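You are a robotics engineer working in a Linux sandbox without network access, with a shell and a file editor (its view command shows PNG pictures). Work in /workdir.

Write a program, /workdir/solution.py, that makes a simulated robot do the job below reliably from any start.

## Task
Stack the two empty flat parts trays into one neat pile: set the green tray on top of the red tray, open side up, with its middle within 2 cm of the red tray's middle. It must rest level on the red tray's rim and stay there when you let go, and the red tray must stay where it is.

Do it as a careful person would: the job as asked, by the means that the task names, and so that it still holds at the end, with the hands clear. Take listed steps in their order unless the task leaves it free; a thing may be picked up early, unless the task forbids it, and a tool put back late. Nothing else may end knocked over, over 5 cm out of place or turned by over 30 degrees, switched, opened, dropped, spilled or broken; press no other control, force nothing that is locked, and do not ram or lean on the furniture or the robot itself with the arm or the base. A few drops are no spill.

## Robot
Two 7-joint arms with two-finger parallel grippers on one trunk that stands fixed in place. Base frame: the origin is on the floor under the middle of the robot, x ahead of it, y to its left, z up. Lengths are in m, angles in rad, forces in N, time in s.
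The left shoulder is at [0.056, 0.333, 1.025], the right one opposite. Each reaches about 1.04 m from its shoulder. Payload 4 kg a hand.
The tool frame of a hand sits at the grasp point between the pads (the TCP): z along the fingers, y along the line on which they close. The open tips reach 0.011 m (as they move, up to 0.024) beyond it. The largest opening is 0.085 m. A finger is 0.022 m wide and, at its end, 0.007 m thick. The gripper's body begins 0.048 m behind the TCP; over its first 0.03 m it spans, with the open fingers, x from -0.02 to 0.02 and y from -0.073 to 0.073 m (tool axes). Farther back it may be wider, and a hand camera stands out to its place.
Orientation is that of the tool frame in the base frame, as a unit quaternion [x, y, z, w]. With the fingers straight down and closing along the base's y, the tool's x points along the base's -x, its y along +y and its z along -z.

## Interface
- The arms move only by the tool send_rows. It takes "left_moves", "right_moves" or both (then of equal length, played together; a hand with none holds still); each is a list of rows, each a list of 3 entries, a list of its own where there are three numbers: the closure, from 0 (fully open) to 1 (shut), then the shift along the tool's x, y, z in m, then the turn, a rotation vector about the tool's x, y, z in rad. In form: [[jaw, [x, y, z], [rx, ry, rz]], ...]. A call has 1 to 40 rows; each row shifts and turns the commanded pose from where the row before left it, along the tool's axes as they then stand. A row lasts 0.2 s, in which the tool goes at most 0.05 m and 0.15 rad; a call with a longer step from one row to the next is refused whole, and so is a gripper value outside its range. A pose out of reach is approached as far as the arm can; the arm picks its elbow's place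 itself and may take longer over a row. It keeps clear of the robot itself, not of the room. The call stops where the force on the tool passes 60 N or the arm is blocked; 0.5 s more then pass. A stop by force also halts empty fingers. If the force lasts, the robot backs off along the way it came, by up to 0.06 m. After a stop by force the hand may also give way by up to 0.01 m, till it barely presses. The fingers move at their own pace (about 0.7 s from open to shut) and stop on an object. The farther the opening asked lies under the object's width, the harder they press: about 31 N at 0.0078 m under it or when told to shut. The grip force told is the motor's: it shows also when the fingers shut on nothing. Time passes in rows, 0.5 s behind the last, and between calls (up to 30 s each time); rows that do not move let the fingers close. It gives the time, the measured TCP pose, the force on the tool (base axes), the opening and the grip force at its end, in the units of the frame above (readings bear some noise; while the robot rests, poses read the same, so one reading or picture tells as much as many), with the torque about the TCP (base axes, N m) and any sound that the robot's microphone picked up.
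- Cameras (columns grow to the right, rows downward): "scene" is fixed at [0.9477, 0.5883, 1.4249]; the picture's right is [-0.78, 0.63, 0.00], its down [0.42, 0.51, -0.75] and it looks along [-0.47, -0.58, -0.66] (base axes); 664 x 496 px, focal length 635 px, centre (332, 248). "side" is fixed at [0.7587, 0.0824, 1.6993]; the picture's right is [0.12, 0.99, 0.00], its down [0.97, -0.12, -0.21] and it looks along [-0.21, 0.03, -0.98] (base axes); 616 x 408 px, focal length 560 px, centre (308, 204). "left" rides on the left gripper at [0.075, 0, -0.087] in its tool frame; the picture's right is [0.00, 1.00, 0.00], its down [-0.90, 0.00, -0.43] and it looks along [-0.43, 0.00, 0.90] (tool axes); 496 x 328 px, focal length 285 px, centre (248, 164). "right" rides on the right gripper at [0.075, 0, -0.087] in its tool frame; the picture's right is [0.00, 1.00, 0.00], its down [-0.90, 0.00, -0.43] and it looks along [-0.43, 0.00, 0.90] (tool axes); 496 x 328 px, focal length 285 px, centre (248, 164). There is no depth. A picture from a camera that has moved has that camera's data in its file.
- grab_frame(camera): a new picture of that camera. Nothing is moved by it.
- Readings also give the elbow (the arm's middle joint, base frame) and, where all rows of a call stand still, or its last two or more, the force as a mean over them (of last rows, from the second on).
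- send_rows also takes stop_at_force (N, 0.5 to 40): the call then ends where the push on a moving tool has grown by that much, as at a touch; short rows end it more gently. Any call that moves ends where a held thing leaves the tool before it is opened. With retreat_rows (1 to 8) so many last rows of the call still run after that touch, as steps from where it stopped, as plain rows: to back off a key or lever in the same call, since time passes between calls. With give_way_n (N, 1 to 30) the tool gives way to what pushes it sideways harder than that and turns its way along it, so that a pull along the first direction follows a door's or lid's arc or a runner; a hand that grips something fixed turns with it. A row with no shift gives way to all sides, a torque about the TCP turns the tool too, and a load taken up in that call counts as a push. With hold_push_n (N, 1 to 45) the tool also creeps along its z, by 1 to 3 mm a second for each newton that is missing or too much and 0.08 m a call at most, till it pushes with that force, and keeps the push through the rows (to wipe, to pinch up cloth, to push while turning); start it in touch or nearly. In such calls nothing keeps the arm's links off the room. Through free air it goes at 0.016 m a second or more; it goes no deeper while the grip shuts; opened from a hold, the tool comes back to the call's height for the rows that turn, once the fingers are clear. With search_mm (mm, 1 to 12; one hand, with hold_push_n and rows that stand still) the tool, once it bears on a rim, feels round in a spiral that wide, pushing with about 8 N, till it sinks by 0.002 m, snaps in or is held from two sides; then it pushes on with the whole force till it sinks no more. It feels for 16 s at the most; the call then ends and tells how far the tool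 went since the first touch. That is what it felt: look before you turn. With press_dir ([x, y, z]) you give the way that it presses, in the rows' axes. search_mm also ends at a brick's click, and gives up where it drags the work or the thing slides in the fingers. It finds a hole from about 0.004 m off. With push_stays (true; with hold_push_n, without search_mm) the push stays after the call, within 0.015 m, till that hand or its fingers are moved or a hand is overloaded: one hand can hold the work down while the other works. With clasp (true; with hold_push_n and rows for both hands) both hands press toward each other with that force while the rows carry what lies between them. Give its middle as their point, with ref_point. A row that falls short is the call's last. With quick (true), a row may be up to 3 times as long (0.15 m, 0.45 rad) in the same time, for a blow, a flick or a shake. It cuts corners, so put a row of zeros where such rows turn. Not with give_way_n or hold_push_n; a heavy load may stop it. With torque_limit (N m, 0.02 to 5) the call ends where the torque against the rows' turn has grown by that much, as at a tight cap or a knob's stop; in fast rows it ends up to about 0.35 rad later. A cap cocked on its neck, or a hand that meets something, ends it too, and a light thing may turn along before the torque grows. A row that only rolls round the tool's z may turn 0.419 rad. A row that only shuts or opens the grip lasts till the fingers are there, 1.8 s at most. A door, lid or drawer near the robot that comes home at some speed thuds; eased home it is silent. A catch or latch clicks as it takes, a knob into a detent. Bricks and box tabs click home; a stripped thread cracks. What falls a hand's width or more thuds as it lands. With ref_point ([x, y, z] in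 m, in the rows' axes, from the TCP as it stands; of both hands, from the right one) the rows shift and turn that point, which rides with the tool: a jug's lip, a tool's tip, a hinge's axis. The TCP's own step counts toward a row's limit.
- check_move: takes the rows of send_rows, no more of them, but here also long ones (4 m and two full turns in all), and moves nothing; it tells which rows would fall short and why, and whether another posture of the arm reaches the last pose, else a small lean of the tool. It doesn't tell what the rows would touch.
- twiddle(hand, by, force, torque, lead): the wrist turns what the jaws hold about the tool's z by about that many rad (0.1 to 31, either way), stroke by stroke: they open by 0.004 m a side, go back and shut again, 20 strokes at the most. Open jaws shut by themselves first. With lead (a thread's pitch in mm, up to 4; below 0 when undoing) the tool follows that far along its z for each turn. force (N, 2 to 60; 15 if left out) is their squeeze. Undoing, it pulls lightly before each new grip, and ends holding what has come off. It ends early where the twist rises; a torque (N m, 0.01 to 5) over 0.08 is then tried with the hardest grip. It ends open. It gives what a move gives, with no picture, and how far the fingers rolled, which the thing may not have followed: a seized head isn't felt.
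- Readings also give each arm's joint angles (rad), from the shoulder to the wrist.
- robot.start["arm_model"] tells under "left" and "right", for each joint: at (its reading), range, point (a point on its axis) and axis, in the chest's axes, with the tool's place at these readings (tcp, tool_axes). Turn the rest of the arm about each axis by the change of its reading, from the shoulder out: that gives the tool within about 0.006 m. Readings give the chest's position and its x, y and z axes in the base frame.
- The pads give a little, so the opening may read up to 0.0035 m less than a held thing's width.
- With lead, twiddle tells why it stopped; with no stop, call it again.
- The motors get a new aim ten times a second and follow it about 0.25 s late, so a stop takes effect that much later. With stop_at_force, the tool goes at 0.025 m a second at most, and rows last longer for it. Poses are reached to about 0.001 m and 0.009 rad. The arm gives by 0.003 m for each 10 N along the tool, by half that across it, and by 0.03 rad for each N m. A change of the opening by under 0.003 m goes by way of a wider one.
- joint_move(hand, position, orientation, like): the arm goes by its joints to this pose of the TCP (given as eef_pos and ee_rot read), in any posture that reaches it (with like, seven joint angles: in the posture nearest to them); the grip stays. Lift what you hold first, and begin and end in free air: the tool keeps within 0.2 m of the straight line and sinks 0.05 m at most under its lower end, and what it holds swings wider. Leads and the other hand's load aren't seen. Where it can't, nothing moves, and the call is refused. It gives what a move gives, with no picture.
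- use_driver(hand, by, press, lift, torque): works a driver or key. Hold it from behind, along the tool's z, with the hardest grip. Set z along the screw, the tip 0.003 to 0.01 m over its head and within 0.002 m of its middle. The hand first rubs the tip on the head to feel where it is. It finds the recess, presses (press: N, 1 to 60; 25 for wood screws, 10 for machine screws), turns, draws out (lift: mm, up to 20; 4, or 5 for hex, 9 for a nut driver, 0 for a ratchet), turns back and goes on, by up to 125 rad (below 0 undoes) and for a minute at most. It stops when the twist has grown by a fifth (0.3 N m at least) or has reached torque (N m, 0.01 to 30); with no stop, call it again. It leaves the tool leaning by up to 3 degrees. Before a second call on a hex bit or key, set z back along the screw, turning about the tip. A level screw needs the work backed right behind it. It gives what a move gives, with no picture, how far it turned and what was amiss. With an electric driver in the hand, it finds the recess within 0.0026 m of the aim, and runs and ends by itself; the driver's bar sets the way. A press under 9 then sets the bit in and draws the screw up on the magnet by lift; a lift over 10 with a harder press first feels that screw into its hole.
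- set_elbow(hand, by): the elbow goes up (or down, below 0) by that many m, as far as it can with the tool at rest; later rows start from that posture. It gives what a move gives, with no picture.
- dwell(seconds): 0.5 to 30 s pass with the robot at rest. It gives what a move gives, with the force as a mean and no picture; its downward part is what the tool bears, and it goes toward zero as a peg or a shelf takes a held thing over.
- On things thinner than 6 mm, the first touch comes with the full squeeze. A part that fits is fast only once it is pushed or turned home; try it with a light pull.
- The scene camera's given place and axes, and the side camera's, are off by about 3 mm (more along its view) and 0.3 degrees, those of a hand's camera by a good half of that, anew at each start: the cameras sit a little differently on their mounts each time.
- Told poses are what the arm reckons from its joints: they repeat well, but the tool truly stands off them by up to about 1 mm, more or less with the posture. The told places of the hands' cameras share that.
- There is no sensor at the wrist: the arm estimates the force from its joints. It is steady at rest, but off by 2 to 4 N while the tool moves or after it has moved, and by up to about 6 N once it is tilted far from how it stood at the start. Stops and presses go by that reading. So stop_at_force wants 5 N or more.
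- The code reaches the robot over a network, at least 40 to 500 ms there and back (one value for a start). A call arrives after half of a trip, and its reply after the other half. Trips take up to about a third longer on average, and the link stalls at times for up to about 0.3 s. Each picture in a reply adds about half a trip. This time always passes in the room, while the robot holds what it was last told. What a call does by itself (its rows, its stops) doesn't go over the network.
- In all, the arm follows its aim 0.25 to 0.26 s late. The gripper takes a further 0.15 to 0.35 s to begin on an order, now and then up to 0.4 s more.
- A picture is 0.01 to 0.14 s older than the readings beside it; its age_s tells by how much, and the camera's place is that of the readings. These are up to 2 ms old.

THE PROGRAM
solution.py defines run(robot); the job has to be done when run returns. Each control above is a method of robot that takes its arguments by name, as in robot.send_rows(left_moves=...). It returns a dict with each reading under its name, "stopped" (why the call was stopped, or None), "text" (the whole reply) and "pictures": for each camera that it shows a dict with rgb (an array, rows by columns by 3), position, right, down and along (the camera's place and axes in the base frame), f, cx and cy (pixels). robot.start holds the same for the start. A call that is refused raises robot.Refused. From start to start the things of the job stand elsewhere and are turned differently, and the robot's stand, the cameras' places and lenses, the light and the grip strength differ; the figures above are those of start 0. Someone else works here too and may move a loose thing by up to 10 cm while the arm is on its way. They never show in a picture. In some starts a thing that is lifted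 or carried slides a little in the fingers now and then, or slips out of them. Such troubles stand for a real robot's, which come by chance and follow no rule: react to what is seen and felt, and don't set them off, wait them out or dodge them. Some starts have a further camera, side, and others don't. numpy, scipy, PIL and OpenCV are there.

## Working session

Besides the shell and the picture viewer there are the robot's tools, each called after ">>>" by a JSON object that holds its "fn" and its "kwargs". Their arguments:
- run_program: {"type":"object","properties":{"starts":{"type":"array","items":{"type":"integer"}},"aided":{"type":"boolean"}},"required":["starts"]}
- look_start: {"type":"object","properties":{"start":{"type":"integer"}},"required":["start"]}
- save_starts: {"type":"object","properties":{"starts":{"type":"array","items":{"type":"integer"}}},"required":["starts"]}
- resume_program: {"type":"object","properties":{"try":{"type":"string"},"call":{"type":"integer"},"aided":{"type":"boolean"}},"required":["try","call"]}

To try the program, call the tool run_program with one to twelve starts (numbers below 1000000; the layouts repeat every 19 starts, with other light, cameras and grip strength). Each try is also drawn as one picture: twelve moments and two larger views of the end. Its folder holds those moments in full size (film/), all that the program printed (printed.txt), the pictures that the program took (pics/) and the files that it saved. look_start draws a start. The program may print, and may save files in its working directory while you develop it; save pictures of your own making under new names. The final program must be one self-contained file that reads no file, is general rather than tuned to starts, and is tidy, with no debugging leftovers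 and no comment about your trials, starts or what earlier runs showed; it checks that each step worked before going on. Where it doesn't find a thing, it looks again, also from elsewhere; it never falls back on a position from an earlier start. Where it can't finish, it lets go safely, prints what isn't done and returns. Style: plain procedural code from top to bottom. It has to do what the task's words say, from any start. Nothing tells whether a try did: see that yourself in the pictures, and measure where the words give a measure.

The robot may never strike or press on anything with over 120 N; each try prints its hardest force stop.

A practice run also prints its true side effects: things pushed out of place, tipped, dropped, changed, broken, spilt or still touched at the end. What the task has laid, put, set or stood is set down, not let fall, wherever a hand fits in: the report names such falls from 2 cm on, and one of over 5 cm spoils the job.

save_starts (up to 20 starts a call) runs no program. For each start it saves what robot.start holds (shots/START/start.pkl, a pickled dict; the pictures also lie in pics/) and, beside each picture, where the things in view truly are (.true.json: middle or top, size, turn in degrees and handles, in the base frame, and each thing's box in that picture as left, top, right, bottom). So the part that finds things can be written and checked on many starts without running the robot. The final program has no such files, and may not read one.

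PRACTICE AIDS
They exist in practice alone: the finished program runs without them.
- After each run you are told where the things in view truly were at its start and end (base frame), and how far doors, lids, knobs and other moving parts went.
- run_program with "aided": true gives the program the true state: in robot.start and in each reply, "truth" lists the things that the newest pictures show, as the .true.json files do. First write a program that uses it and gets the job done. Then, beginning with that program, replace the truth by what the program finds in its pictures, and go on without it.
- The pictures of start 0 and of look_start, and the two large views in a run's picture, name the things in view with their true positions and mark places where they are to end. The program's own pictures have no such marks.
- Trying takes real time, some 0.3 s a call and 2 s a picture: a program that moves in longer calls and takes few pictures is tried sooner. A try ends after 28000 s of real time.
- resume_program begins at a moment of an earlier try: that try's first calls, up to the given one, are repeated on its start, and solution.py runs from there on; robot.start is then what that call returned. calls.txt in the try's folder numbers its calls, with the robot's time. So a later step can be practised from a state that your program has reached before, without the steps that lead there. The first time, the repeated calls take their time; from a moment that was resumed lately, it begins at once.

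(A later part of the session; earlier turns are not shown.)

>>> {"fn": "run_program", "kwargs": {"starts": [0,3,4,6,7,8,10,12,14,15,17,18], "aided": true}}

```text
start 0: the program ran to its end; ended at 30 s after 31 calls; force stops 0; side effects: none; picture: runs/003_start0/film.png
truly, at the start (base frame, m): pass tray middle [0.731, -0.015, 0.811], turned -65.0 degrees; reject tray middle [0.722, 0.297, 0.811], turned 4.0 degrees; duster middle [0.72, -0.439, 0.804], its own corners [[0.626, -0.364, 0.801], [0.636, -0.534, 0.801], [0.816, -0.52, 0.801], [0.803, -0.357, 0.801]], 95% lying open
truly, at the end (base frame, m): pass tray middle [0.722, 0.297, 0.833], turned 4.0 degrees; reject tray middle [0.722, 0.297, 0.811], turned 4.0 degrees; micro plug middle [0.878, 0.256, 0.802], turned -93.0 degrees; zip bag middle [0.908, 0.268, 0.803], its own corners [[0.862, 0.3, 0.804], [0.858, 0.242, 0.805], [0.952, 0.236, 0.802], [0.956, 0.294, 0.805]], 100% lying open; charging lead middle [0.907, 0.27, 0.801]; arm card middle [0.897, 0.384, 0.804], turned 177.0 degrees; arm card middle [0.932, 0.125, 0.801], turned -88.0 degrees; guide cover middle [0.96, 0.39, 0.803], turned to -0.0 degrees (shut 0.0, open 178.0); build guide middle [0.96, 0.39, 0.802], turned -86.0 degrees; duster middle [0.72, -0.439, 0.804], its own corners [[0.626, -0.364, 0.801], [0.636, -0.534, 0.801], [0.816, -0.52, 0.801], [0.803, -0.357, 0.801]], 95% lying open
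truly, parts that move: top drawer unit drawer slides from 0 (shut) to 355 (open) mm: 0 at the start, 0 to 0 on the way, 0 at the end; guide cover turns from 0 (shut) to 178 (open) degrees: -0 at the start, -0 to -0 on the way, -0 at the end
 0.1 [0.6, 0.7, -0.7] [0.354, 1.025, -0.403, 0.56, 0.253, 1.449, 0.572] [([0.731, -0.015, 0.811], -65.0, 0), ([0.722, 0.297, 0.811], 4.0, 0)]
SNAP hover [([0.731, -0.015, 0.811], -65.0, 0), ([0.722, 0.297, 0.811], 4.0, 0)]
>> send_rows 12.6 None [] 0.0339 0.0 [2.1, 0.9, 0.0] [0.37, 1.117, -0.387, 0.623, 0.26, 1.29, 0.557] [([0.731, -0.015, 0.811], -65.0, 0), ([0.722, 0.297, 0.811], 4.0, 0)]
SNAP near [([0.731, -0.015, 0.811], -65.0, 0), ([0.722, 0.297, 0.811], 4.0, 0)]
>> send_rows 14.8 None [] 0.0339 0.0 [1.2, 0.9, 0.6] [0.358, 1.143, -0.386, 0.686, 0.258, 1.206, 0.557] [([0.731, -0.015, 0.811], -65.0, 0), ([0.722, 0.297, 0.811], 4.0, 0)]
>> send_rows 16.1 None [] 0.0029 24.9 [0.3, 1.2, 0.9] [0.36, 1.147, -0.384, 0.677, 0.258, 1.211, 0.557] [([0.731, -0.015, 0.811], -65.0, 0), ([0.722, 0.297, 0.811], 4.0, 0)]
>> send_rows 17.3 None [] 0.0029 25.6 [0.6, 2.1, -1.8] [0.372, 1.122, -0.387, 0.588, 0.25, 1.326, 0.574] [([0.73, -0.015, 0.853], -65.0, 0), ([0.722, 0.297, 0.811], 4.0, 0)]
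SNAP lifted [([0.73, -0.016, 0.853], -65.0, 0), ([0.722, 0.297, 0.811], 4.0, 0)]
>> send_rows 20.9 None [] 0.0029 25.6 [1.2, -0.2, -0.3] [0.009, 0.824, -0.075, 1.183, 0.091, 0.96, -0.171] [([0.708, 0.345, 0.853], 4.0, 0), ([0.722, 0.297, 0.811], 4.0, 0)]
SNAP beside [([0.708, 0.346, 0.853], 4.0, 0), ([0.722, 0.297, 0.811], 4.0, 0)]
>> send_rows 22.2 None [] 0.0029 25.5 [2.0, 1.1, 0.1] [0.101, 0.88, -0.054, 1.093, 0.098, 1.004, -0.25] [([0.722, 0.298, 0.844], 4.0, 0), ([0.722, 0.297, 0.811], 4.0, 0)]
SNAP over [([0.722, 0.296, 0.845], 4.0, 0), ([0.722, 0.297, 0.811], 4.0, 0)]
>> send_rows 25.0 stopped in row 9 (left hand): the force on the tool changed by as much as was asked; the commanded pose now lies on the row's line, as far along as the tool got [] 0.0029 25.7 [1.0, 1.9, 1.7] [0.101, 0.892, -0.054, 1.108, 0.096, 0.969, -0.251] [([0.723, 0.296, 0.833], 4.0, 0), ([0.722, 0.297, 0.811], 4.0, 0)]
>> send_rows 26.4 None [] 0.0259 0.1 [0.8, 1.4, 1.2] [0.101, 0.888, -0.056, 1.114, 0.096, 0.967, -0.251] [([0.722, 0.297, 0.833], 4.0, 0), ([0.722, 0.297, 0.811], 4.0, 0)]
>> send_rows 27.7 None [] 0.0259 0.1 [2.8, 0.6, -0.8] [0.098, 0.859, -0.061, 1.056, 0.091, 1.065, -0.234] [([0.722, 0.297, 0.833], 4.0, 0), ([0.722, 0.297, 0.811], 4.0, 0)]
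>> send_rows 29.4 None [] 0.0851 0.0 [2.9, 0.2, 0.2] [0.103, 0.742, -0.061, 1.014, 0.082, 1.216, -0.241] [([0.722, 0.297, 0.833], 4.0, 0), ([0.722, 0.297, 0.811], 4.0, 0)]
SNAP end [([0.722, 0.297, 0.833], 4.0, 0), ([0.722, 0.297, 0.811], 4.0, 0)]

start 3: the program ran to its end; ended at 33 s after 31 calls; force stops 0; side effects: none; picture: runs/003_start3/film.png
truly, at the start (base frame, m): pass tray middle [0.66, -0.033, 0.811], turned -65.0 degrees; reject tray middle [0.771, 0.267, 0.811], turned 97.0 degrees; micro plug middle [0.878, 0.256, 0.802], turned -93.0 degrees; arm card middle [0.897, 0.384, 0.804], turned 177.0 degrees
truly, at the end (base frame, m): pass tray middle [0.772, 0.268, 0.833], turned -83.0 degrees; reject tray middle [0.771, 0.267, 0.811], turned 97.0 degrees; micro plug middle [0.878, 0.256, 0.802], turned -93.0 degrees; arm card middle [0.897, 0.384, 0.804], turned 177.0 degrees; zip bag middle [0.908, 0.268, 0.803], its own corners [[0.862, 0.3, 0.804], [0.858, 0.242, 0.805], [0.952, 0.236, 0.802], [0.956, 0.294, 0.805]], 100% lying open; charging lead middle [0.907, 0.27, 0.801]; USB plug middle [0.918, 0.274, 0.803], turned -124.0 degrees; guide cover middle [0.96, 0.39, 0.803], turned to -0.0 degrees (shut 0.0, open 178.0); build guide middle [0.96, 0.39, 0.802], turned -86.0 degrees; white clockwise motor pod middle [0.978, 0.252, 0.816], turned -63.0 degrees; parts list middle [0.965, 0.389, 0.8], its own corners [[0.887, 0.437, 0.8], [0.894, 0.33, 0.8], [1.044, 0.34, 0.8], [1.036, 0.448, 0.8]], 100% lying open; propeller middle [0.986, 0.273, 0.821], turned to 0.0 degrees (shut 0.0, open 360.0); black anticlockwise motor pod middle [0.989, 0.316, 0.821], turned 87.0 degrees; arm card middle [0.991, 0.381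, 0.806], turned 180.0 degrees; propeller middle [1.001, 0.334, 0.806], turned to 1.3 degrees (shut 0.0, open 360.0); arm card middle [0.997, 0.391, 0.804], turned -180.0 degrees
truly, parts that move: throttle dial turns from 0 (shut) to 120 (open) degrees: 0 at the start, 0 to 0 on the way, 0 at the end; thrust stand switch turns from 0 (shut) to 24 (open) degrees: 0 at the start, 0 to 0 on the way, 0 at the end; propeller turns from 0 (shut) to 360 (open) degrees: 0 at the start, 0 to 0 on the way, 0 at the end; top drawer unit drawer slides from 0 (shut) to 355 (open) mm: 0 at the start, 0 to 0 on the way, 0 at the end; propeller turns from 0 (shut) to 360 (open) degrees: 0 at the start, 0 to 0 on the way, 0 at the end; guide cover turns from 0 (shut) to 178 (open) degrees: -0 at the start, -0 to -0 on the way, -0 at the end; propeller turns from 0 (shut) to 360 (open) degrees: 1.3 at the start, 1.3 to 1.3 on the way, 1.3 at the end
11], -65.0, 0), ([0.771, 0.267, 0.811], 97.0, 0)]
rel heading 0.9670316076248032
>> send_rows 11.4 None [] 0.0852 0.0 [0.0, 0.1, -0.2] [0.749, 0.897, 0.574, 0.838, -0.372, 1.443, -0.78] [([0.66, -0.033, 0.811], -65.0, 0), ([0.771, 0.267, 0.811], 97.0, 0)]
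SNAP hover [([0.66, -0.033, 0.811], -65.0, 0), ([0.771, 0.267, 0.811], 97.0, 0)]
>> send_rows 13.2 None [] 0.0345 0.0 [0.4, 0.0, -1.1] [0.761, 0.965, 0.576, 0.99, -0.422, 1.229, -0.724] [([0.66, -0.033, 0.811], -65.0, 0), ([0.771, 0.267, 0.811], 97.0, 0)]
SNAP near [([0.66, -0.033, 0.811], -65.0, 0), ([0.771, 0.267, 0.811], 97.0, 0)]
>> send_rows 16.0 None [] 0.0345 0.0 [0.5, -0.5, -0.9] [0.754, 1.007, 0.555, 1.021, -0.436, 1.162, -0.714] [([0.66, -0.033, 0.811], -65.0, 0), ([0.771, 0.267, 0.811], 97.0, 0)]
>> send_rows 17.5 None [] 0.0027 25.8 [-0.2, -0.5, -1.2] [0.756, 1.007, 0.555, 1.021, -0.436, 1.164, -0.714] [([0.66, -0.034, 0.811], -65.0, 0), ([0.771, 0.267, 0.811], 97.0, 0)]
>> send_rows 19.0 None [] 0.0027 25.2 [0.6, 1.8, -1.5] [0.749, 0.967, 0.565, 0.958, -0.41, 1.262, -0.733] [([0.661, -0.032, 0.853], -65.0, 0), ([0.771, 0.267, 0.811], 97.0, 0)]
SNAP lifted [([0.661, -0.032, 0.854], -65.0, 0), ([0.771, 0.267, 0.811], 97.0, 0)]
>> send_rows 22.7 None [] 0.0027 25.4 [0.0, 0.4, -2.2] [0.213, 1.077, 0.459, 0.672, -0.401, 1.363, -0.059] [([0.773, 0.217, 0.853], -83.0, 0), ([0.771, 0.267, 0.811], 97.0, 0)]
SNAP beside [([0.773, 0.217, 0.853], -83.0, 0), ([0.771, 0.267, 0.811], 97.0, 0)]
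>> send_rows 24.6 None [] 0.0027 25.9 [-0.5, -0.5, -1.3] [0.143, 1.068, 0.445, 0.716, -0.398, 1.326, 0.03] [([0.772, 0.266, 0.846], -83.0, 0), ([0.771, 0.267, 0.811], 97.0, 0)]
SNAP over [([0.772, 0.267, 0.846], -83.0, 0), ([0.771, 0.267, 0.811], 97.0, 0)]
>> send_rows 27.9 None [] 0.0027 25.9 [0.7, 0.8, 4.2] [0.143, 1.08, 0.442, 0.73, -0.396, 1.302, 0.033] [([0.772, 0.268, 0.833], -83.0, 0), ([0.771, 0.267, 0.811], 97.0, 0)]
>> send_rows 29.5 None [] 0.0261 0.1 [1.1, 1.1, -1.8] [0.145, 1.079, 0.442, 0.731, -0.396, 1.302, 0.033] [([0.772, 0.268, 0.833], -83.0, 0), ([0.771, 0.267, 0.811], 97.0, 0)]
>> send_rows 31.0 None [] 0.0261 0.0 [0.8, 0.7, -1.4] [0.136, 1.065, 0.445, 0.656, -0.384, 1.393, 0.005] [([0.772, 0.268, 0.833], -83.0, 0), ([0.771, 0.267, 0.811], 97.0, 0)]
>> send_rows 32.7 None [] 0.0852 0.1 [1.0, 0.3, -1.9] [0.117, 0.99, 0.44, 0.524, -0.365, 1.578, -0.019] [([0.772, 0.268, 0.833], -83.0, 0), ([0.771, 0.267, 0.811], 97.0, 0)]
SNAP end [([0.772, 0.268, 0.833], -83.0, 0), ([0.771, 0.267, 0.811], 97.0, 0)]

start 4: the program ran to its end; ended at 47 s after 31 calls; force stops 0; side effects: none; picture: runs/003_start4/film.png
truly, at the start (base frame, m): pass tray middle [0.742, -0.099, 0.811], turned -65.0 degrees; reject tray middle [0.9, 0.097, 0.811], turned -74.0 degrees
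truly, at the end (base frame, m): pass tray middle [0.9, 0.098, 0.833], turned -74.0 degrees; reject tray middle [0.9, 0.097, 0.811], turned -74.0 degrees; micro plug middle [0.928, 0.206, 0.802], turned -93.0 degrees; zip bag middle [0.958, 0.218, 0.803], its own corners [[0.912, 0.25, 0.804], [0.908, 0.192, 0.805], [1.002, 0.186, 0.802], [1.006, 0.244, 0.805]], 100% lying open; charging lead middle [0.957, 0.22, 0.801]; arm card middle [0.982, 0.075, 0.801], turned -88.0 degrees; USB plug middle [0.968, 0.224, 0.803], turned -124.0 degrees; white clockwise motor pod middle [1.028, 0.202, 0.816], turned -63.0 degrees; propeller middle [1.036, 0.223, 0.821], turned to 0.0 degrees (shut 0.0, open 360.0); arm card middle [0.947, 0.334, 0.804], turned 177.0 degrees; drone canopy middle [1.068, 0.161, 0.809], turned -90.0 degrees; black anticlockwise motor pod middle [1.039, 0.266, 0.821], turned 87.0 degrees; propeller middle [1.051, 0.284, 0.806], turned to 1.3 degrees (shut 0.0, open 360.0); guide cover middle [1.01, 0.34, 0.803], turned to -0.0 degrees (shut 0.0, open 178.0); build guide middle [1.01, 0.34, 0.802], turned -86.0 degrees; parts list middle [1.015, 0.339, 0.8], its own corners [[0.937, 0.387, 0.8], [0.944, 0.28, 0.8], [1.094, 0.29, 0.8], [1.086, 0.398, 0.8]], 100% lying open
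truly, parts that move: propeller turns from 0 (shut) to 360 (open) degrees: 0 at the start, 0 to 0 on the way, 0 at the end; top drawer unit drawer slides from 0 (shut) to 355 (open) mm: 0 at the start, 0 to 0 on the way, 0 at the end; propeller turns from 0 (shut) to 360 (open) degrees: 0 at the start, 0 to 0 on the way, 0 at the end; propeller turns from 0 (shut) to 360 (open) degrees: 1.3 at the start, 1.3 to 1.3 on the way, 1.3 at the end; guide cover turns from 0 (shut) to 178 (open) degrees: -0 at the start, -0 to -0 on the way, -0 at the end
] [1.138, 1.028, 0.808, 0.918, -0.124, 1.096, -1.134] [([0.742, -0.099, 0.811], -65.0, 0), ([0.9, 0.097, 0.811], -74.0, 0)]
SNAP hover [([0.742, -0.099, 0.811], -65.0, 0), ([0.9, 0.097, 0.811], -74.0, 0)]
>> send_rows 20.0 None [] 0.034 0.0 [0.3, -0.3, -0.7] [1.0, 1.147, 0.766, 0.843, -0.154, 1.005, -1.098] [([0.742, -0.099, 0.811], -65.0, 0), ([0.9, 0.097, 0.811], -74.0, 0)]
SNAP near [([0.742, -0.099, 0.811], -65.0, 0), ([0.9, 0.097, 0.811], -74.0, 0)]
>> send_rows 24.0 None [] 0.034 0.1 [-0.8, -0.6, 2.1] [1.005, 1.187, 0.756, 0.881, -0.157, 0.935, -1.114] [([0.742, -0.099, 0.811], -65.0, 0), ([0.9, 0.097, 0.811], -74.0, 0)]
>> send_rows 25.7 None [] 0.0027 35.4 [-1.0, -1.3, 0.4] [1.005, 1.183, 0.756, 0.885, -0.157, 0.932, -1.114] [([0.742, -0.099, 0.811], -65.0, 0), ([0.9, 0.097, 0.811], -74.0, 0)]
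>> send_rows 27.3 None [] 0.0027 36.0 [-0.3, -1.1, -1.0] [0.997, 1.136, 0.759, 0.841, -0.143, 1.014, -1.096] [([0.742, -0.099, 0.853], -65.0, 0), ([0.9, 0.097, 0.811], -74.0, 0)]
SNAP lifted [([0.742, -0.099, 0.853], -65.0, 0), ([0.9, 0.097, 0.811], -74.0, 0)]
>> send_rows 31.8 None [] 0.0027 35.5 [1.7, 0.0, 1.6] [0.583, 1.189, 0.618, 0.634, -0.213, 0.909, -0.654] [([0.886, 0.04, 0.852], -74.0, 0), ([0.9, 0.097, 0.811], -74.0, 0)]
SNAP beside [([0.886, 0.041, 0.852], -74.0, 0), ([0.9, 0.097, 0.811], -74.0, 0)]
>> send_rows 35.0 None [] 0.0027 35.9 [-0.2, 0.2, 0.3] [0.506, 1.161, 0.579, 0.719, -0.223, 0.817, -0.562] [([0.901, 0.097, 0.845], -74.0, 0), ([0.9, 0.097, 0.811], -74.0, 0)]
SNAP over [([0.9, 0.097, 0.845], -74.0, 0), ([0.9, 0.097, 0.811], -74.0, 0)]
>> send_rows 39.9 stopped in row 10 (left hand): the force on the tool changed by as much as was asked; the commanded pose now lies on the row's line, as far along as the tool got [] 0.0027 36.0 [0.9, 0.1, 1.9] [0.51, 1.171, 0.576, 0.74, -0.223, 0.785, -0.565] [([0.9, 0.098, 0.833], -74.0, 0), ([0.9, 0.097, 0.811], -74.0, 0)]
>> send_rows 41.4 None [] 0.026 0.0 [1.1, 0.1, 0.7] [0.51, 1.171, 0.576, 0.74, -0.223, 0.785, -0.564] [([0.9, 0.098, 0.833], -74.0, 0), ([0.9, 0.097, 0.811], -74.0, 0)]
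>> send_rows 43.1 None [] 0.026 0.1 [-1.1, 0.2, -2.2] [0.503, 1.14, 0.579, 0.689, -0.211, 0.867, -0.559] [([0.9, 0.098, 0.833], -74.0, 0), ([0.9, 0.097, 0.811], -74.0, 0)]
>> send_rows 45.0 None [] 0.0853 0.0 [1.3, -0.9, 1.7] [0.644, 0.934, 0.613, 0.956, -0.162, 0.834, -0.578] [([0.9, 0.098, 0.833], -74.0, 0), ([0.9, 0.097, 0.811], -74.0, 0)]
SNAP end [([0.9, 0.098, 0.833], -74.0, 0), ([0.9, 0.097, 0.811], -74.0, 0)]

start 6: the program ran to its end; ended at 35 s after 31 calls; force stops 0; side effects: none; picture: runs/003_start6/film.png
truly, at the start (base frame, m): pass tray middle [0.87, 0.002, 0.811], turned -65.0 degrees; reject tray middle [0.732, -0.022, 0.811], turned -1.0 degrees; duster middle [0.77, -0.439, 0.804], its own corners [[0.676, -0.364, 0.801], [0.686, -0.534, 0.801], [0.866, -0.52, 0.801], [0.853, -0.357, 0.801]], 95% lying open
truly, at the end (base frame, m): pass tray middle [0.732, -0.023, 0.833], turned -1.0 degrees; reject tray middle [0.732, -0.022, 0.811], turned -1.0 degrees; flight cell middle [0.968, -0.196, 0.804], turned -7.0 degrees; flight cell middle [0.96, -0.252, 0.804], turned 6.0 degrees; arm card middle [0.982, 0.125, 0.801], turned -88.0 degrees; throttle dial middle [1.05, -0.07, 0.852], turned to 0.0 degrees (shut 0.0, open 120.0); duster middle [0.77, -0.439, 0.804], its own corners [[0.676, -0.364, 0.801], [0.686, -0.534, 0.801], [0.866, -0.52, 0.801], [0.853, -0.357, 0.801]], 95% lying open; flight cell middle [0.968, -0.308, 0.804], turned 19.0 degrees
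truly, parts that move: throttle dial turns from 0 (shut) to 120 (open) degrees: 0 at the start, 0 to 0 on the way, 0 at the end; propeller turns from 0 (shut) to 360 (open) degrees: 0 at the start, 0 to 0 on the way, 0 at the end; propeller turns from 0 (shut) to 360 (open) degrees: 0 at the start, 0 to 0 on the way, 0 at the end; propeller turns from 0 (shut) to 360 (open) degrees: 0 at the start, 0 to 0 on the way, 0 at the end; top drawer unit drawer slides from 0 (shut) to 355 (open) mm: 0 at the start, 0 to 0 on the way, 0 at the end
4, 0.911, 0.906] [([0.87, 0.002, 0.811], -65.0, 0), ([0.732, -0.022, 0.811], -1.0, 0)]
SNAP hover [([0.87, 0.002, 0.811], -65.0, 0), ([0.732, -0.022, 0.811], -1.0, 0)]
>> send_rows 14.2 None [] 0.0346 0.1 [-1.5, 0.3, -1.6] [0.065, 1.302, -0.78, 0.543, 0.223, 0.941, 0.902] [([0.87, 0.002, 0.811], -65.0, 0), ([0.732, -0.022, 0.811], -1.0, 0)]
SNAP near [([0.87, 0.002, 0.811], -65.0, 0), ([0.732, -0.022, 0.811], -1.0, 0)]
>> send_rows 17.4 None [] 0.0346 0.0 [-3.1, -0.5, -0.6] [0.059, 1.346, -0.777, 0.564, 0.22, 0.894, 0.923] [([0.87, 0.002, 0.811], -65.0, 0), ([0.732, -0.022, 0.811], -1.0, 0)]
>> send_rows 18.9 None [] 0.0029 31.3 [-2.9, -0.3, -0.9] [0.063, 1.347, -0.777, 0.557, 0.22, 0.899, 0.923] [([0.87, 0.002, 0.811], -65.0, 0), ([0.732, -0.022, 0.811], -1.0, 0)]
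>> send_rows 20.4 None [] 0.0029 31.8 [-1.2, -0.1, -1.8] [0.072, 1.299, -0.773, 0.525, 0.211, 0.962, 0.899] [([0.87, 0.003, 0.853], -65.0, 0), ([0.732, -0.022, 0.811], -1.0, 0)]
SNAP lifted [([0.87, 0.004, 0.853], -65.0, 0), ([0.732, -0.022, 0.811], -1.0, 0)]
>> send_rows 24.1 None [] 0.0029 31.6 [-0.7, -0.3, -0.6] [0.984, 0.873, 0.583, 1.473, -0.026, 0.304, -0.679] [([0.701, 0.03, 0.853], -1.0, 1), ([0.732, -0.022, 0.811], -1.0, 0)]
SNAP beside [([0.701, 0.029, 0.852], -1.0, 1), ([0.732, -0.022, 0.811], -1.0, 0)]
>> send_rows 26.6 None [] 0.0029 31.1 [-3.2, -0.2, -0.8] [0.969, 0.991, 0.576, 1.206, -0.045, 0.476, -0.709] [([0.732, -0.022, 0.84], -1.0, 1), ([0.732, -0.022, 0.811], -1.0, 0)]
SNAP over [([0.732, -0.023, 0.84], -1.0, 1), ([0.732, -0.022, 0.811], -1.0, 0)]
>> send_rows 29.6 stopped in row 7 (left hand): the force on the tool changed by as much as was asked; the commanded pose now lies on the row's line, as far along as the tool got [] 0.0029 32.0 [-2.4, -1.7, 2.0] [0.967, 1.004, 0.572, 1.208, -0.049, 0.464, -0.712] [([0.732, -0.023, 0.834], -1.0, 1), ([0.732, -0.022, 0.811], -1.0, 0)]
>> send_rows 30.9 None [] 0.0259 0.1 [-2.8, -1.8, 1.2] [0.967, 1.004, 0.572, 1.208, -0.047, 0.466, -0.712] [([0.732, -0.023, 0.833], -1.0, 0), ([0.732, -0.022, 0.811], -1.0, 0)]
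>> send_rows 32.4 None [] 0.0259 0.0 [-1.7, -1.4, 0.3] [0.967, 0.955, 0.576, 1.204, -0.04, 0.499, -0.7] [([0.732, -0.023, 0.833], -1.0, 0), ([0.732, -0.022, 0.811], -1.0, 0)]
>> send_rows 34.2 None [] 0.0851 0.1 [-1.8, -0.5, 0.4] [1.155, 0.789, 0.674, 1.396, 0.012, 0.532, -0.766] [([0.732, -0.023, 0.833], -1.0, 0), ([0.732, -0.022, 0.811], -1.0, 0)]
SNAP end [([0.732, -0.023, 0.833], -1.0, 0), ([0.732, -0.022, 0.811], -1.0, 0)]

start 7: the program ran to its end; ended at 31 s after 31 calls; force stops 0; side effects: none; picture: runs/003_start7/film.png
truly, at the start (base frame, m): pass tray middle [0.768, -0.126, 0.811], turned -65.0 degrees; reject tray middle [0.717, 0.252, 0.811], turned 138.0 degrees
truly, at the end (base frame, m): pass tray middle [0.718, 0.25, 0.833], turned -42.0 degrees; reject tray middle [0.717, 0.252, 0.811], turned 138.0 degrees; micro plug middle [0.878, 0.256, 0.802], turned -93.0 degrees; zip bag middle [0.908, 0.268, 0.803], its own corners [[0.862, 0.3, 0.804], [0.858, 0.242, 0.805], [0.952, 0.236, 0.802], [0.956, 0.294, 0.805]], 100% lying open; charging lead middle [0.907, 0.27, 0.801]; USB plug middle [0.918, 0.274, 0.803], turned -124.0 degrees; arm card middle [0.897, 0.384, 0.804], turned 177.0 degrees; arm card middle [0.932, 0.125, 0.801], turned -88.0 degrees; white clockwise motor pod middle [0.978, 0.252, 0.816], turned -63.0 degrees; guide cover middle [0.96, 0.39, 0.803], turned to -0.0 degrees (shut 0.0, open 178.0); build guide middle [0.96, 0.39, 0.802], turned -86.0 degrees; drone canopy middle [1.018, 0.211, 0.809], turned -90.0 degrees
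truly, parts that move: throttle dial turns from 0 (shut) to 120 (open) degrees: 0 at the start, 0 to 0 on the way, 0 at the end; charger mode slider slides from 0 (shut) to 32 (open) mm: 0 at the start, 0 to 0 on the way, 0 at the end; charger start key slides from 0 (shut) to 2 (open) mm: -0 at the start, -0 to -0 on the way, -0 at the end; thrust stand switch turns from 0 (shut) to 24 (open) degrees: 0 at the start, 0 to 0 on the way, 0 at the end; top drawer unit drawer slides from 0 (shut) to 355 (open) mm: 0 at the start, 0 to 0 on the way, 0 at the end; guide cover turns from 0 (shut) to 178 (open) degrees: -0 at the start, -0 to -0 on the way, -0 at the end
1, 0.592] [([0.768, -0.126, 0.811], -65.0, 0), ([0.717, 0.252, 0.811], 138.0, 0)]
SNAP hover [([0.768, -0.126, 0.811], -65.0, 0), ([0.717, 0.252, 0.811], 138.0, 0)]
>> send_rows 11.6 None [] 0.0343 0.1 [-1.2, -0.9, 0.6] [0.44, 1.218, -0.389, 0.468, 0.131, 1.112, 0.588] [([0.768, -0.126, 0.811], -65.0, 0), ([0.717, 0.252, 0.811], 138.0, 0)]
SNAP near [([0.768, -0.126, 0.811], -65.0, 0), ([0.717, 0.252, 0.811], 138.0, 0)]
>> send_rows 14.1 None [] 0.0343 0.0 [-0.9, 0.5, -0.1] [0.433, 1.239, -0.384, 0.534, 0.131, 1.026, 0.585] [([0.768, -0.126, 0.811], -65.0, 0), ([0.717, 0.252, 0.811], 138.0, 0)]
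>> send_rows 15.5 None [] 0.0029 21.9 [-0.8, 0.5, -0.2] [0.433, 1.241, -0.384, 0.534, 0.131, 1.026, 0.585] [([0.767, -0.127, 0.811], -65.0, 0), ([0.717, 0.252, 0.811], 138.0, 0)]
>> send_rows 16.7 None [] 0.0029 22.0 [-0.4, 0.5, -1.5] [0.45, 1.23, -0.384, 0.408, 0.124, 1.166, 0.588] [([0.767, -0.127, 0.853], -65.0, 1), ([0.717, 0.252, 0.811], 138.0, 0)]
SNAP lifted [([0.768, -0.127, 0.853], -65.0, 1), ([0.717, 0.252, 0.811], 138.0, 0)]
>> send_rows 21.1 None [] 0.0029 21.6 [-0.3, 1.5, 0.0] [-0.319, 0.805, -0.45, 1.422, 0.016, 0.644, 0.766] [([0.734, 0.302, 0.85], -42.0, 1), ([0.717, 0.252, 0.811], 138.0, 0)]
SNAP beside [([0.734, 0.303, 0.85], -42.0, 1), ([0.717, 0.252, 0.811], 138.0, 0)]
>> send_rows 22.8 None [] 0.0029 21.5 [-0.6, 1.0, 0.4] [-0.204, 0.766, -0.405, 1.494, 0.026, 0.576, 0.665] [([0.717, 0.253, 0.845], -42.0, 0), ([0.717, 0.252, 0.811], 138.0, 0)]
SNAP over [([0.717, 0.252, 0.845], -42.0, 0), ([0.717, 0.252, 0.811], 138.0, 0)]
>> send_rows 25.8 stopped in row 10 (left hand): the force on the tool changed by as much as was asked; the commanded pose now lies on the row's line, as far along as the tool got [] 0.0029 21.8 [-1.0, 0.1, 1.5] [-0.211, 0.791, -0.414, 1.504, 0.024, 0.543, 0.675] [([0.718, 0.251, 0.833], -42.0, 0), ([0.717, 0.252, 0.811], 138.0, 0)]
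>> send_rows 27.2 None [] 0.026 0.1 [-1.1, 0.3, 0.0] [-0.216, 0.792, -0.419, 1.503, 0.024, 0.548, 0.684] [([0.718, 0.25, 0.833], -42.0, 0), ([0.717, 0.252, 0.811], 138.0, 0)]
>> send_rows 28.6 None [] 0.026 0.1 [-1.5, 0.4, 0.2] [-0.218, 0.738, -0.422, 1.473, 0.014, 0.627, 0.667] [([0.718, 0.25, 0.833], -42.0, 0), ([0.717, 0.252, 0.811], 138.0, 0)]
>> send_rows 30.3 None [] 0.0851 0.0 [-0.5, 0.2, -0.3] [-0.333, 0.576, -0.476, 1.513, -0.03, 0.764, 0.716] [([0.718, 0.25, 0.833], -42.0, 0), ([0.717, 0.252, 0.811], 138.0, 0)]
SNAP end [([0.718, 0.25, 0.833], -42.0, 0), ([0.717, 0.252, 0.811], 138.0, 0)]

start 8: the program ran to its end; ended at 31 s after 31 calls; force stops 0; side effects: none; picture: runs/003_start8/film.png
truly, at the start (base frame, m): pass tray middle [0.798, -0.156, 0.811], turned -65.0 degrees; reject tray middle [0.733, 0.264, 0.811], turned -41.0 degrees; duster middle [0.77, -0.439, 0.804], its own corners [[0.676, -0.364, 0.801], [0.687, -0.533, 0.801], [0.866, -0.52, 0.801], [0.853, -0.357, 0.801]], 95% lying open
truly, at the end (base frame, m): pass tray middle [0.733, 0.264, 0.833], turned -41.0 degrees; reject tray middle [0.733, 0.264, 0.811], turned -41.0 degrees; micro plug middle [0.928, 0.256, 0.802], turned -93.0 degrees; zip bag middle [0.958, 0.268, 0.803], its own corners [[0.912, 0.3, 0.804], [0.908, 0.242, 0.805], [1.002, 0.236, 0.802], [1.006, 0.294, 0.805]], 100% lying open; charging lead middle [0.957, 0.27, 0.801]; arm card middle [0.947, 0.384, 0.804], turned 177.0 degrees; USB plug middle [0.968, 0.274, 0.803], turned -124.0 degrees; arm card middle [0.982, 0.126, 0.801], turned -88.0 degrees; guide cover middle [1.01, 0.391, 0.803], turned to -0.0 degrees (shut 0.0, open 178.0); build guide middle [1.01, 0.391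, 0.802], turned -86.0 degrees; duster middle [0.77, -0.439, 0.804], its own corners [[0.676, -0.364, 0.801], [0.687, -0.533, 0.801], [0.866, -0.52, 0.801], [0.853, -0.357, 0.801]], 95% lying open; drone canopy middle [1.068, 0.211, 0.809], turned -90.0 degrees
truly, parts that move: throttle dial turns from 0 (shut) to 120 (open) degrees: 0 at the start, 0 to 0 on the way, 0 at the end; charger mode slider slides from 0 (shut) to 32 (open) mm: 0 at the start, 0 to 0 on the way, 0 at the end; charger start key slides from 0 (shut) to 2 (open) mm: -0 at the start, -0 to -0 on the way, -0 at the end; thrust stand switch turns from 0 (shut) to 24 (open) degrees: 0 at the start, 0 to 0 on the way, 0 at the end; top drawer unit drawer slides from 0 (shut) to 355 (open) mm: 0 at the start, 0 to 0 on the way, 0 at the end; guide cover turns from 0 (shut) to 178 (open) degrees: -0 at the start, -0 to -0 on the way, -0 at the end
, 0.672] [([0.798, -0.156, 0.811], -65.0, 0), ([0.733, 0.264, 0.811], -41.0, 0)]
SNAP hover [([0.798, -0.156, 0.811], -65.0, 0), ([0.733, 0.264, 0.811], -41.0, 0)]
>> send_rows 12.7 None [] 0.034 0.0 [-0.2, 1.1, -1.3] [0.398, 1.262, -0.482, 0.478, 0.099, 0.939, 0.654] [([0.798, -0.156, 0.811], -65.0, 0), ([0.733, 0.264, 0.811], -41.0, 0)]
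SNAP near [([0.798, -0.156, 0.811], -65.0, 0), ([0.733, 0.264, 0.811], -41.0, 0)]
>> send_rows 14.9 None [] 0.034 0.0 [1.1, -0.2, -0.6] [0.393, 1.29, -0.478, 0.531, 0.101, 0.86, 0.668] [([0.798, -0.156, 0.811], -65.0, 0), ([0.733, 0.264, 0.811], -41.0, 0)]
>> send_rows 16.2 None [] 0.0028 27.8 [0.5, -0.1, 0.2] [0.393, 1.29, -0.478, 0.531, 0.101, 0.86, 0.668] [([0.798, -0.156, 0.811], -65.0, 0), ([0.733, 0.264, 0.811], -41.0, 0)]
>> send_rows 17.4 None [] 0.0028 28.1 [-0.1, -0.3, -0.9] [0.401, 1.248, -0.473, 0.482, 0.098, 0.944, 0.649] [([0.797, -0.156, 0.853], -65.0, 0), ([0.733, 0.264, 0.811], -41.0, 0)]
SNAP lifted [([0.797, -0.155, 0.853], -65.0, 0), ([0.733, 0.264, 0.811], -41.0, 0)]
>> send_rows 22.1 None [] 0.0028 28.0 [0.0, -0.2, -2.6] [-0.52, 0.859, -0.637, 1.515, 0.005, 0.464, 0.881] [([0.744, 0.321, 0.85], -41.0, 1), ([0.733, 0.264, 0.811], -41.0, 0)]
SNAP beside [([0.745, 0.321, 0.85], -41.0, 1), ([0.733, 0.264, 0.811], -41.0, 0)]
>> send_rows 23.5 None [] 0.0028 27.9 [0.1, 0.7, -1.5] [-0.403, 0.824, -0.592, 1.59, -0.003, 0.367, 0.794] [([0.733, 0.264, 0.845], -41.0, 0), ([0.733, 0.264, 0.811], -41.0, 0)]
SNAP over [([0.733, 0.264, 0.845], -41.0, 1), ([0.733, 0.264, 0.811], -41.0, 0)]
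>> send_rows 26.3 stopped in row 9 (left hand): the force on the tool changed by as much as was asked; the commanded pose now lies on the row's line, as far along as the tool got [] 0.0028 27.4 [-0.9, 1.4, 1.2] [-0.393, 0.841, -0.579, 1.602, 0.002, 0.332, 0.791] [([0.733, 0.264, 0.833], -41.0, 0), ([0.733, 0.264, 0.811], -41.0, 0)]
>> send_rows 27.5 None [] 0.026 0.1 [-0.9, 1.0, 0.2] [-0.393, 0.841, -0.579, 1.602, 0.002, 0.332, 0.791] [([0.733, 0.264, 0.833], -41.0, 0), ([0.733, 0.264, 0.811], -41.0, 0)]
>> send_rows 28.9 None [] 0.026 0.1 [-0.7, -0.4, -1.9] [-0.4, 0.78, -0.592, 1.58, -0.009, 0.407, 0.773] [([0.733, 0.264, 0.833], -41.0, 0), ([0.733, 0.264, 0.811], -41.0, 0)]
>> send_rows 30.5 None [] 0.0851 0.1 [-0.1, 1.3, -1.4] [-0.614, 0.625, -0.719, 1.679, -0.058, 0.513, 0.852] [([0.733, 0.264, 0.833], -41.0, 0), ([0.733, 0.264, 0.811], -41.0, 0)]
SNAP end [([0.733, 0.264, 0.833], -41.0, 0), ([0.733, 0.264, 0.811], -41.0, 0)]

start 10: the program ran to its end; ended at 33 s after 31 calls; force stops 0; side effects: none; picture: runs/003_start10/film.png
truly, at the start (base frame, m): pass tray middle [0.811, -0.216, 0.811], turned -65.0 degrees; reject tray middle [0.648, -0.064, 0.811], turned -109.0 degrees; micro plug middle [0.878, 0.156, 0.802], turned -93.0 degrees; duster middle [0.72, -0.539, 0.804], its own corners [[0.626, -0.464, 0.801], [0.636, -0.634, 0.801], [0.816, -0.62, 0.801], [0.803, -0.457, 0.801]], 95% lying open; zip bag middle [0.908, 0.168, 0.803], its own corners [[0.862, 0.2, 0.804], [0.858, 0.142, 0.805], [0.952, 0.136, 0.802], [0.956, 0.194, 0.805]], 100% lying open; charging lead middle [0.907, 0.17, 0.801]; USB plug middle [0.918, 0.174, 0.803], turned -124.0 degrees
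truly, at the end (base frame, m): pass tray middle [0.647, -0.062, 0.833], turned -109.0 degrees; reject tray middle [0.648, -0.064, 0.811], turned -109.0 degrees; micro plug middle [0.878, 0.156, 0.802], turned -93.0 degrees; arm card middle [0.932, 0.025, 0.801], turned -88.0 degrees; zip bag middle [0.908, 0.168, 0.803], its own corners [[0.862, 0.2, 0.804], [0.858, 0.142, 0.805], [0.952, 0.136, 0.802], [0.956, 0.194, 0.805]], 100% lying open; charging lead middle [0.907, 0.17, 0.801]; USB plug middle [0.918, 0.174, 0.803], turned -124.0 degrees; white clockwise motor pod middle [0.978, 0.152, 0.816], turned -63.0 degrees; throttle dial middle [1.0, -0.17, 0.852], turned to 0.0 degrees (shut 0.0, open 120.0); arm card middle [0.897, 0.284, 0.804], turned 177.0 degrees; drone canopy middle [1.018, 0.111, 0.809], turned -90.0 degrees; thrust stand middle [1.03, -0.13, 0.846], turned -90.0 degrees; flight cell middle [0.918, -0.296, 0.804], turned -7.0 degrees; black anticlockwise motor pod middle [0.989, 0.216, 0.821], turned 87.0 degrees; thrust stand switch middle [1.066, -0.082, 0.841], turned to 0.0 degrees (shut 0.0, open 24.0)
truly, parts that move: throttle dial turns from 0 (shut) to 120 (open) degrees: 0 at the start, 0 to 0 on the way, 0 at the end; charger mode slider slides from 0 (shut) to 32 (open) mm: 0 at the start, 0 to 0 on the way, 0 at the end; charger start key slides from 0 (shut) to 2 (open) mm: -0 at the start, -0 to -0 on the way, -0 at the end; thrust stand switch turns from 0 (shut) to 24 (open) degrees: 0 at the start, 0 to 0 on the way, 0 at the end; top drawer unit drawer slides from 0 (shut) to 355 (open) mm: 0 at the start, 0 to 0 on the way, 0 at the end; propeller turns from 0 (shut) to 360 (open) degrees: 1.3 at the start, 1.3 to 1.3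 on the way, 1.3 at the end
.0, 0), ([0.648, -0.064, 0.811], -109.0, 0)]
SNAP hover [([0.811, -0.216, 0.811], -65.0, 0), ([0.648, -0.064, 0.811], -109.0, 0)]
>> send_rows 15.4 None [] 0.0344 0.1 [1.6, -0.4, -0.3] [0.171, 1.117, -0.145, 0.586, 0.098, 1.272, 0.187] [([0.811, -0.216, 0.811], -65.0, 0), ([0.648, -0.064, 0.811], -109.0, 0)]
SNAP near [([0.811, -0.216, 0.811], -65.0, 0), ([0.648, -0.064, 0.811], -109.0, 0)]
>> send_rows 17.8 None [] 0.0344 0.1 [1.3, 0.7, 1.1] [0.168, 1.143, -0.145, 0.635, 0.099, 1.197, 0.194] [([0.811, -0.216, 0.811], -65.0, 0), ([0.648, -0.064, 0.811], -109.0, 0)]
>> send_rows 19.4 None [] 0.0028 15.8 [1.7, 0.5, 1.3] [0.168, 1.143, -0.143, 0.637, 0.099, 1.196, 0.194] [([0.81, -0.214, 0.811], -65.0, 0), ([0.648, -0.064, 0.811], -109.0, 0)]
>> send_rows 20.6 None [] 0.0028 16.1 [1.7, 1.8, 0.4] [0.169, 1.114, -0.145, 0.564, 0.094, 1.297, 0.197] [([0.81, -0.215, 0.853], -65.0, 0), ([0.648, -0.064, 0.811], -109.0, 0)]
SNAP lifted [([0.81, -0.215, 0.853], -65.0, 0), ([0.648, -0.064, 0.811], -109.0, 0)]
>> send_rows 23.3 None [] 0.0028 15.8 [1.3, -1.4, -2.4] [0.565, 0.855, 0.119, 1.121, 0.054, 1.056, -0.853] [([0.623, -0.108, 0.852], -109.0, 0), ([0.648, -0.064, 0.811], -109.0, 0)]
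SNAP beside [([0.623, -0.107, 0.852], -109.0, 0), ([0.648, -0.064, 0.811], -109.0, 0)]
>> send_rows 25.1 None [] 0.0028 16.6 [3.0, -1.2, -1.0] [0.59, 0.969, 0.11, 0.899, 0.037, 1.161, -0.873] [([0.647, -0.062, 0.844], -109.0, 1), ([0.648, -0.064, 0.811], -109.0, 0)]
SNAP over [([0.646, -0.062, 0.844], -109.0, 1), ([0.648, -0.064, 0.811], -109.0, 0)]
>> send_rows 28.4 stopped in row 10 (right hand): the force on the tool changed by as much as was asked; the commanded pose now lies on the row's line, as far along as the tool got [] 0.0028 15.5 [0.7, 0.7, 1.0] [0.595, 0.983, 0.119, 0.908, 0.04, 1.14, -0.887] [([0.647, -0.062, 0.833], -109.0, 0), ([0.648, -0.064, 0.811], -109.0, 0)]
>> send_rows 29.7 None [] 0.026 0.1 [0.4, 0.9, 0.6] [0.595, 0.983, 0.119, 0.908, 0.04, 1.14, -0.887] [([0.647, -0.062, 0.833], -109.0, 0), ([0.648, -0.064, 0.811], -109.0, 0)]
>> send_rows 31.1 None [] 0.026 0.1 [2.4, 0.3, -0.5] [0.595, 0.949, 0.119, 0.86, 0.04, 1.218, -0.878] [([0.647, -0.062, 0.833], -109.0, 0), ([0.648, -0.064, 0.811], -109.0, 0)]
>> send_rows 32.8 None [] 0.0852 0.0 [2.3, 0.5, -0.9] [0.609, 0.874, 0.115, 0.752, 0.037, 1.408, -0.871] [([0.647, -0.062, 0.833], -109.0, 0), ([0.648, -0.064, 0.811], -109.0, 0)]
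SNAP end [([0.647, -0.062, 0.833], -109.0, 0), ([0.648, -0.064, 0.811], -109.0, 0)]

start 12: the program ran to its end; ended at 43 s after 31 calls; force stops 0; side effects: none; picture: runs/003_start12/film.png
truly, at the start (base frame, m): pass tray middle [0.861, -0.29, 0.811], turned -65.0 degrees; reject tray middle [0.773, 0.196, 0.811], turned -170.0 degrees; duster middle [0.77, -0.489, 0.804], its own corners [[0.676, -0.414, 0.801], [0.686, -0.584, 0.801], [0.866, -0.57, 0.801], [0.853, -0.407, 0.801]], 95% lying open
truly, at the end (base frame, m): pass tray middle [0.773, 0.196, 0.833], turned 10.0 degrees; reject tray middle [0.773, 0.196, 0.811], turned -170.0 degrees; micro plug middle [0.928, 0.206, 0.802], turned -93.0 degrees; zip bag middle [0.958, 0.218, 0.803], its own corners [[0.912, 0.25, 0.804], [0.908, 0.192, 0.805], [1.002, 0.186, 0.802], [1.006, 0.244, 0.805]], 100% lying open; charging lead middle [0.957, 0.22, 0.801]; USB plug middle [0.968, 0.224, 0.803], turned -124.0 degrees; arm card middle [0.982, 0.075, 0.801], turned -88.0 degrees; arm card middle [0.947, 0.334, 0.804], turned 177.0 degrees; white clockwise motor pod middle [1.028, 0.202, 0.816], turned -63.0 degrees; black anticlockwise motor pod middle [1.039, 0.266, 0.821], turned 87.0 degrees; drone canopy middle [1.068, 0.161, 0.809], turned -90.0 degrees; guide cover middle [1.01, 0.34, 0.803], turned to -0.0 degrees (shut 0.0, open 178.0); build guide middle [1.01, 0.34, 0.802], turned -86.0 degrees; parts list middle [1.015, 0.339, 0.8], its own corners [[0.937, 0.387, 0.8], [0.944, 0.28, 0.8], [1.094, 0.29, 0.8], [1.086, 0.398, 0.8]], 100% lying open; propeller middle [1.051, 0.284, 0.806], turned to 1.3 degrees (shut 0.0, open 360.0); arm card middle [1.041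, 0.331, 0.806], turned 180.0 degrees
truly, parts that move: charger start key slides from 0 (shut) to 2 (open) mm: -0 at the start, -0 to -0 on the way, -0 at the end; charger mode slider slides from 0 (shut) to 32 (open) mm: 0 at the start, 0 to 0 on the way, 0 at the end; throttle dial turns from 0 (shut) to 120 (open) degrees: 0 at the start, 0 to 0 on the way, 0 at the end; top drawer unit drawer slides from 0 (shut) to 355 (open) mm: 0 at the start, 0 to 0 on the way, 0 at the end; guide cover turns from 0 (shut) to 178 (open) degrees: -0 at the start, -0 to -0 on the way, -0 at the end; propeller turns from 0 (shut) to 360 (open) degrees: 1.3 at the start, 1.3 to 1.3 on the way, 1.3 at the end
.811], -170.0, 0)]
>> send_rows 19.2 None [] 0.0336 0.0 [0.2, -1.6, 1.3] [0.489, 1.3, 0.904, 0.536, -0.185, 1.278, -1.333] [([0.861, -0.29, 0.811], -65.0, 0), ([0.773, 0.196, 0.811], -170.0, 0), ([1.01, -0.52, 0.809], -90.0, 0)]
SNAP near [([0.861, -0.29, 0.811], -65.0, 0), ([0.773, 0.196, 0.811], -170.0, 0)]
>> send_rows 22.3 None [] 0.0336 0.0 [0.6, -0.6, 1.5] [0.492, 1.344, 0.897, 0.553, -0.187, 1.237, -1.368] [([0.861, -0.29, 0.811], -65.0, 0), ([0.773, 0.196, 0.811], -170.0, 0), ([1.01, -0.52, 0.809], -90.0, 0)]
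>> send_rows 23.8 None [] 0.0027 29.6 [0.6, -2.0, 1.9] [0.487, 1.342, 0.894, 0.55, -0.19, 1.239, -1.363] [([0.861, -0.29, 0.811], -65.0, 0), ([0.773, 0.196, 0.811], -170.0, 0), ([1.01, -0.52, 0.809], -90.0, 0)]
>> send_rows 25.1 None [] 0.0027 29.2 [1.1, -0.9, 0.5] [0.485, 1.293, 0.897, 0.524, -0.173, 1.297, -1.337] [([0.86, -0.29, 0.852], -65.0, 1), ([0.773, 0.196, 0.811], -170.0, 0), ([1.01, -0.52, 0.809], -90.0, 0)]
SNAP lifted [([0.861, -0.29, 0.852], -65.0, 1), ([0.773, 0.196, 0.811], -170.0, 0)]
>> send_rows 30.9 None [] 0.0027 29.8 [-3.7, -1.2, -0.7] [0.969, 1.166, 0.557, 0.733, -0.119, 0.726, -0.637] [([0.732, 0.241, 0.853], 10.0, 0), ([0.773, 0.196, 0.811], -170.0, 0)]
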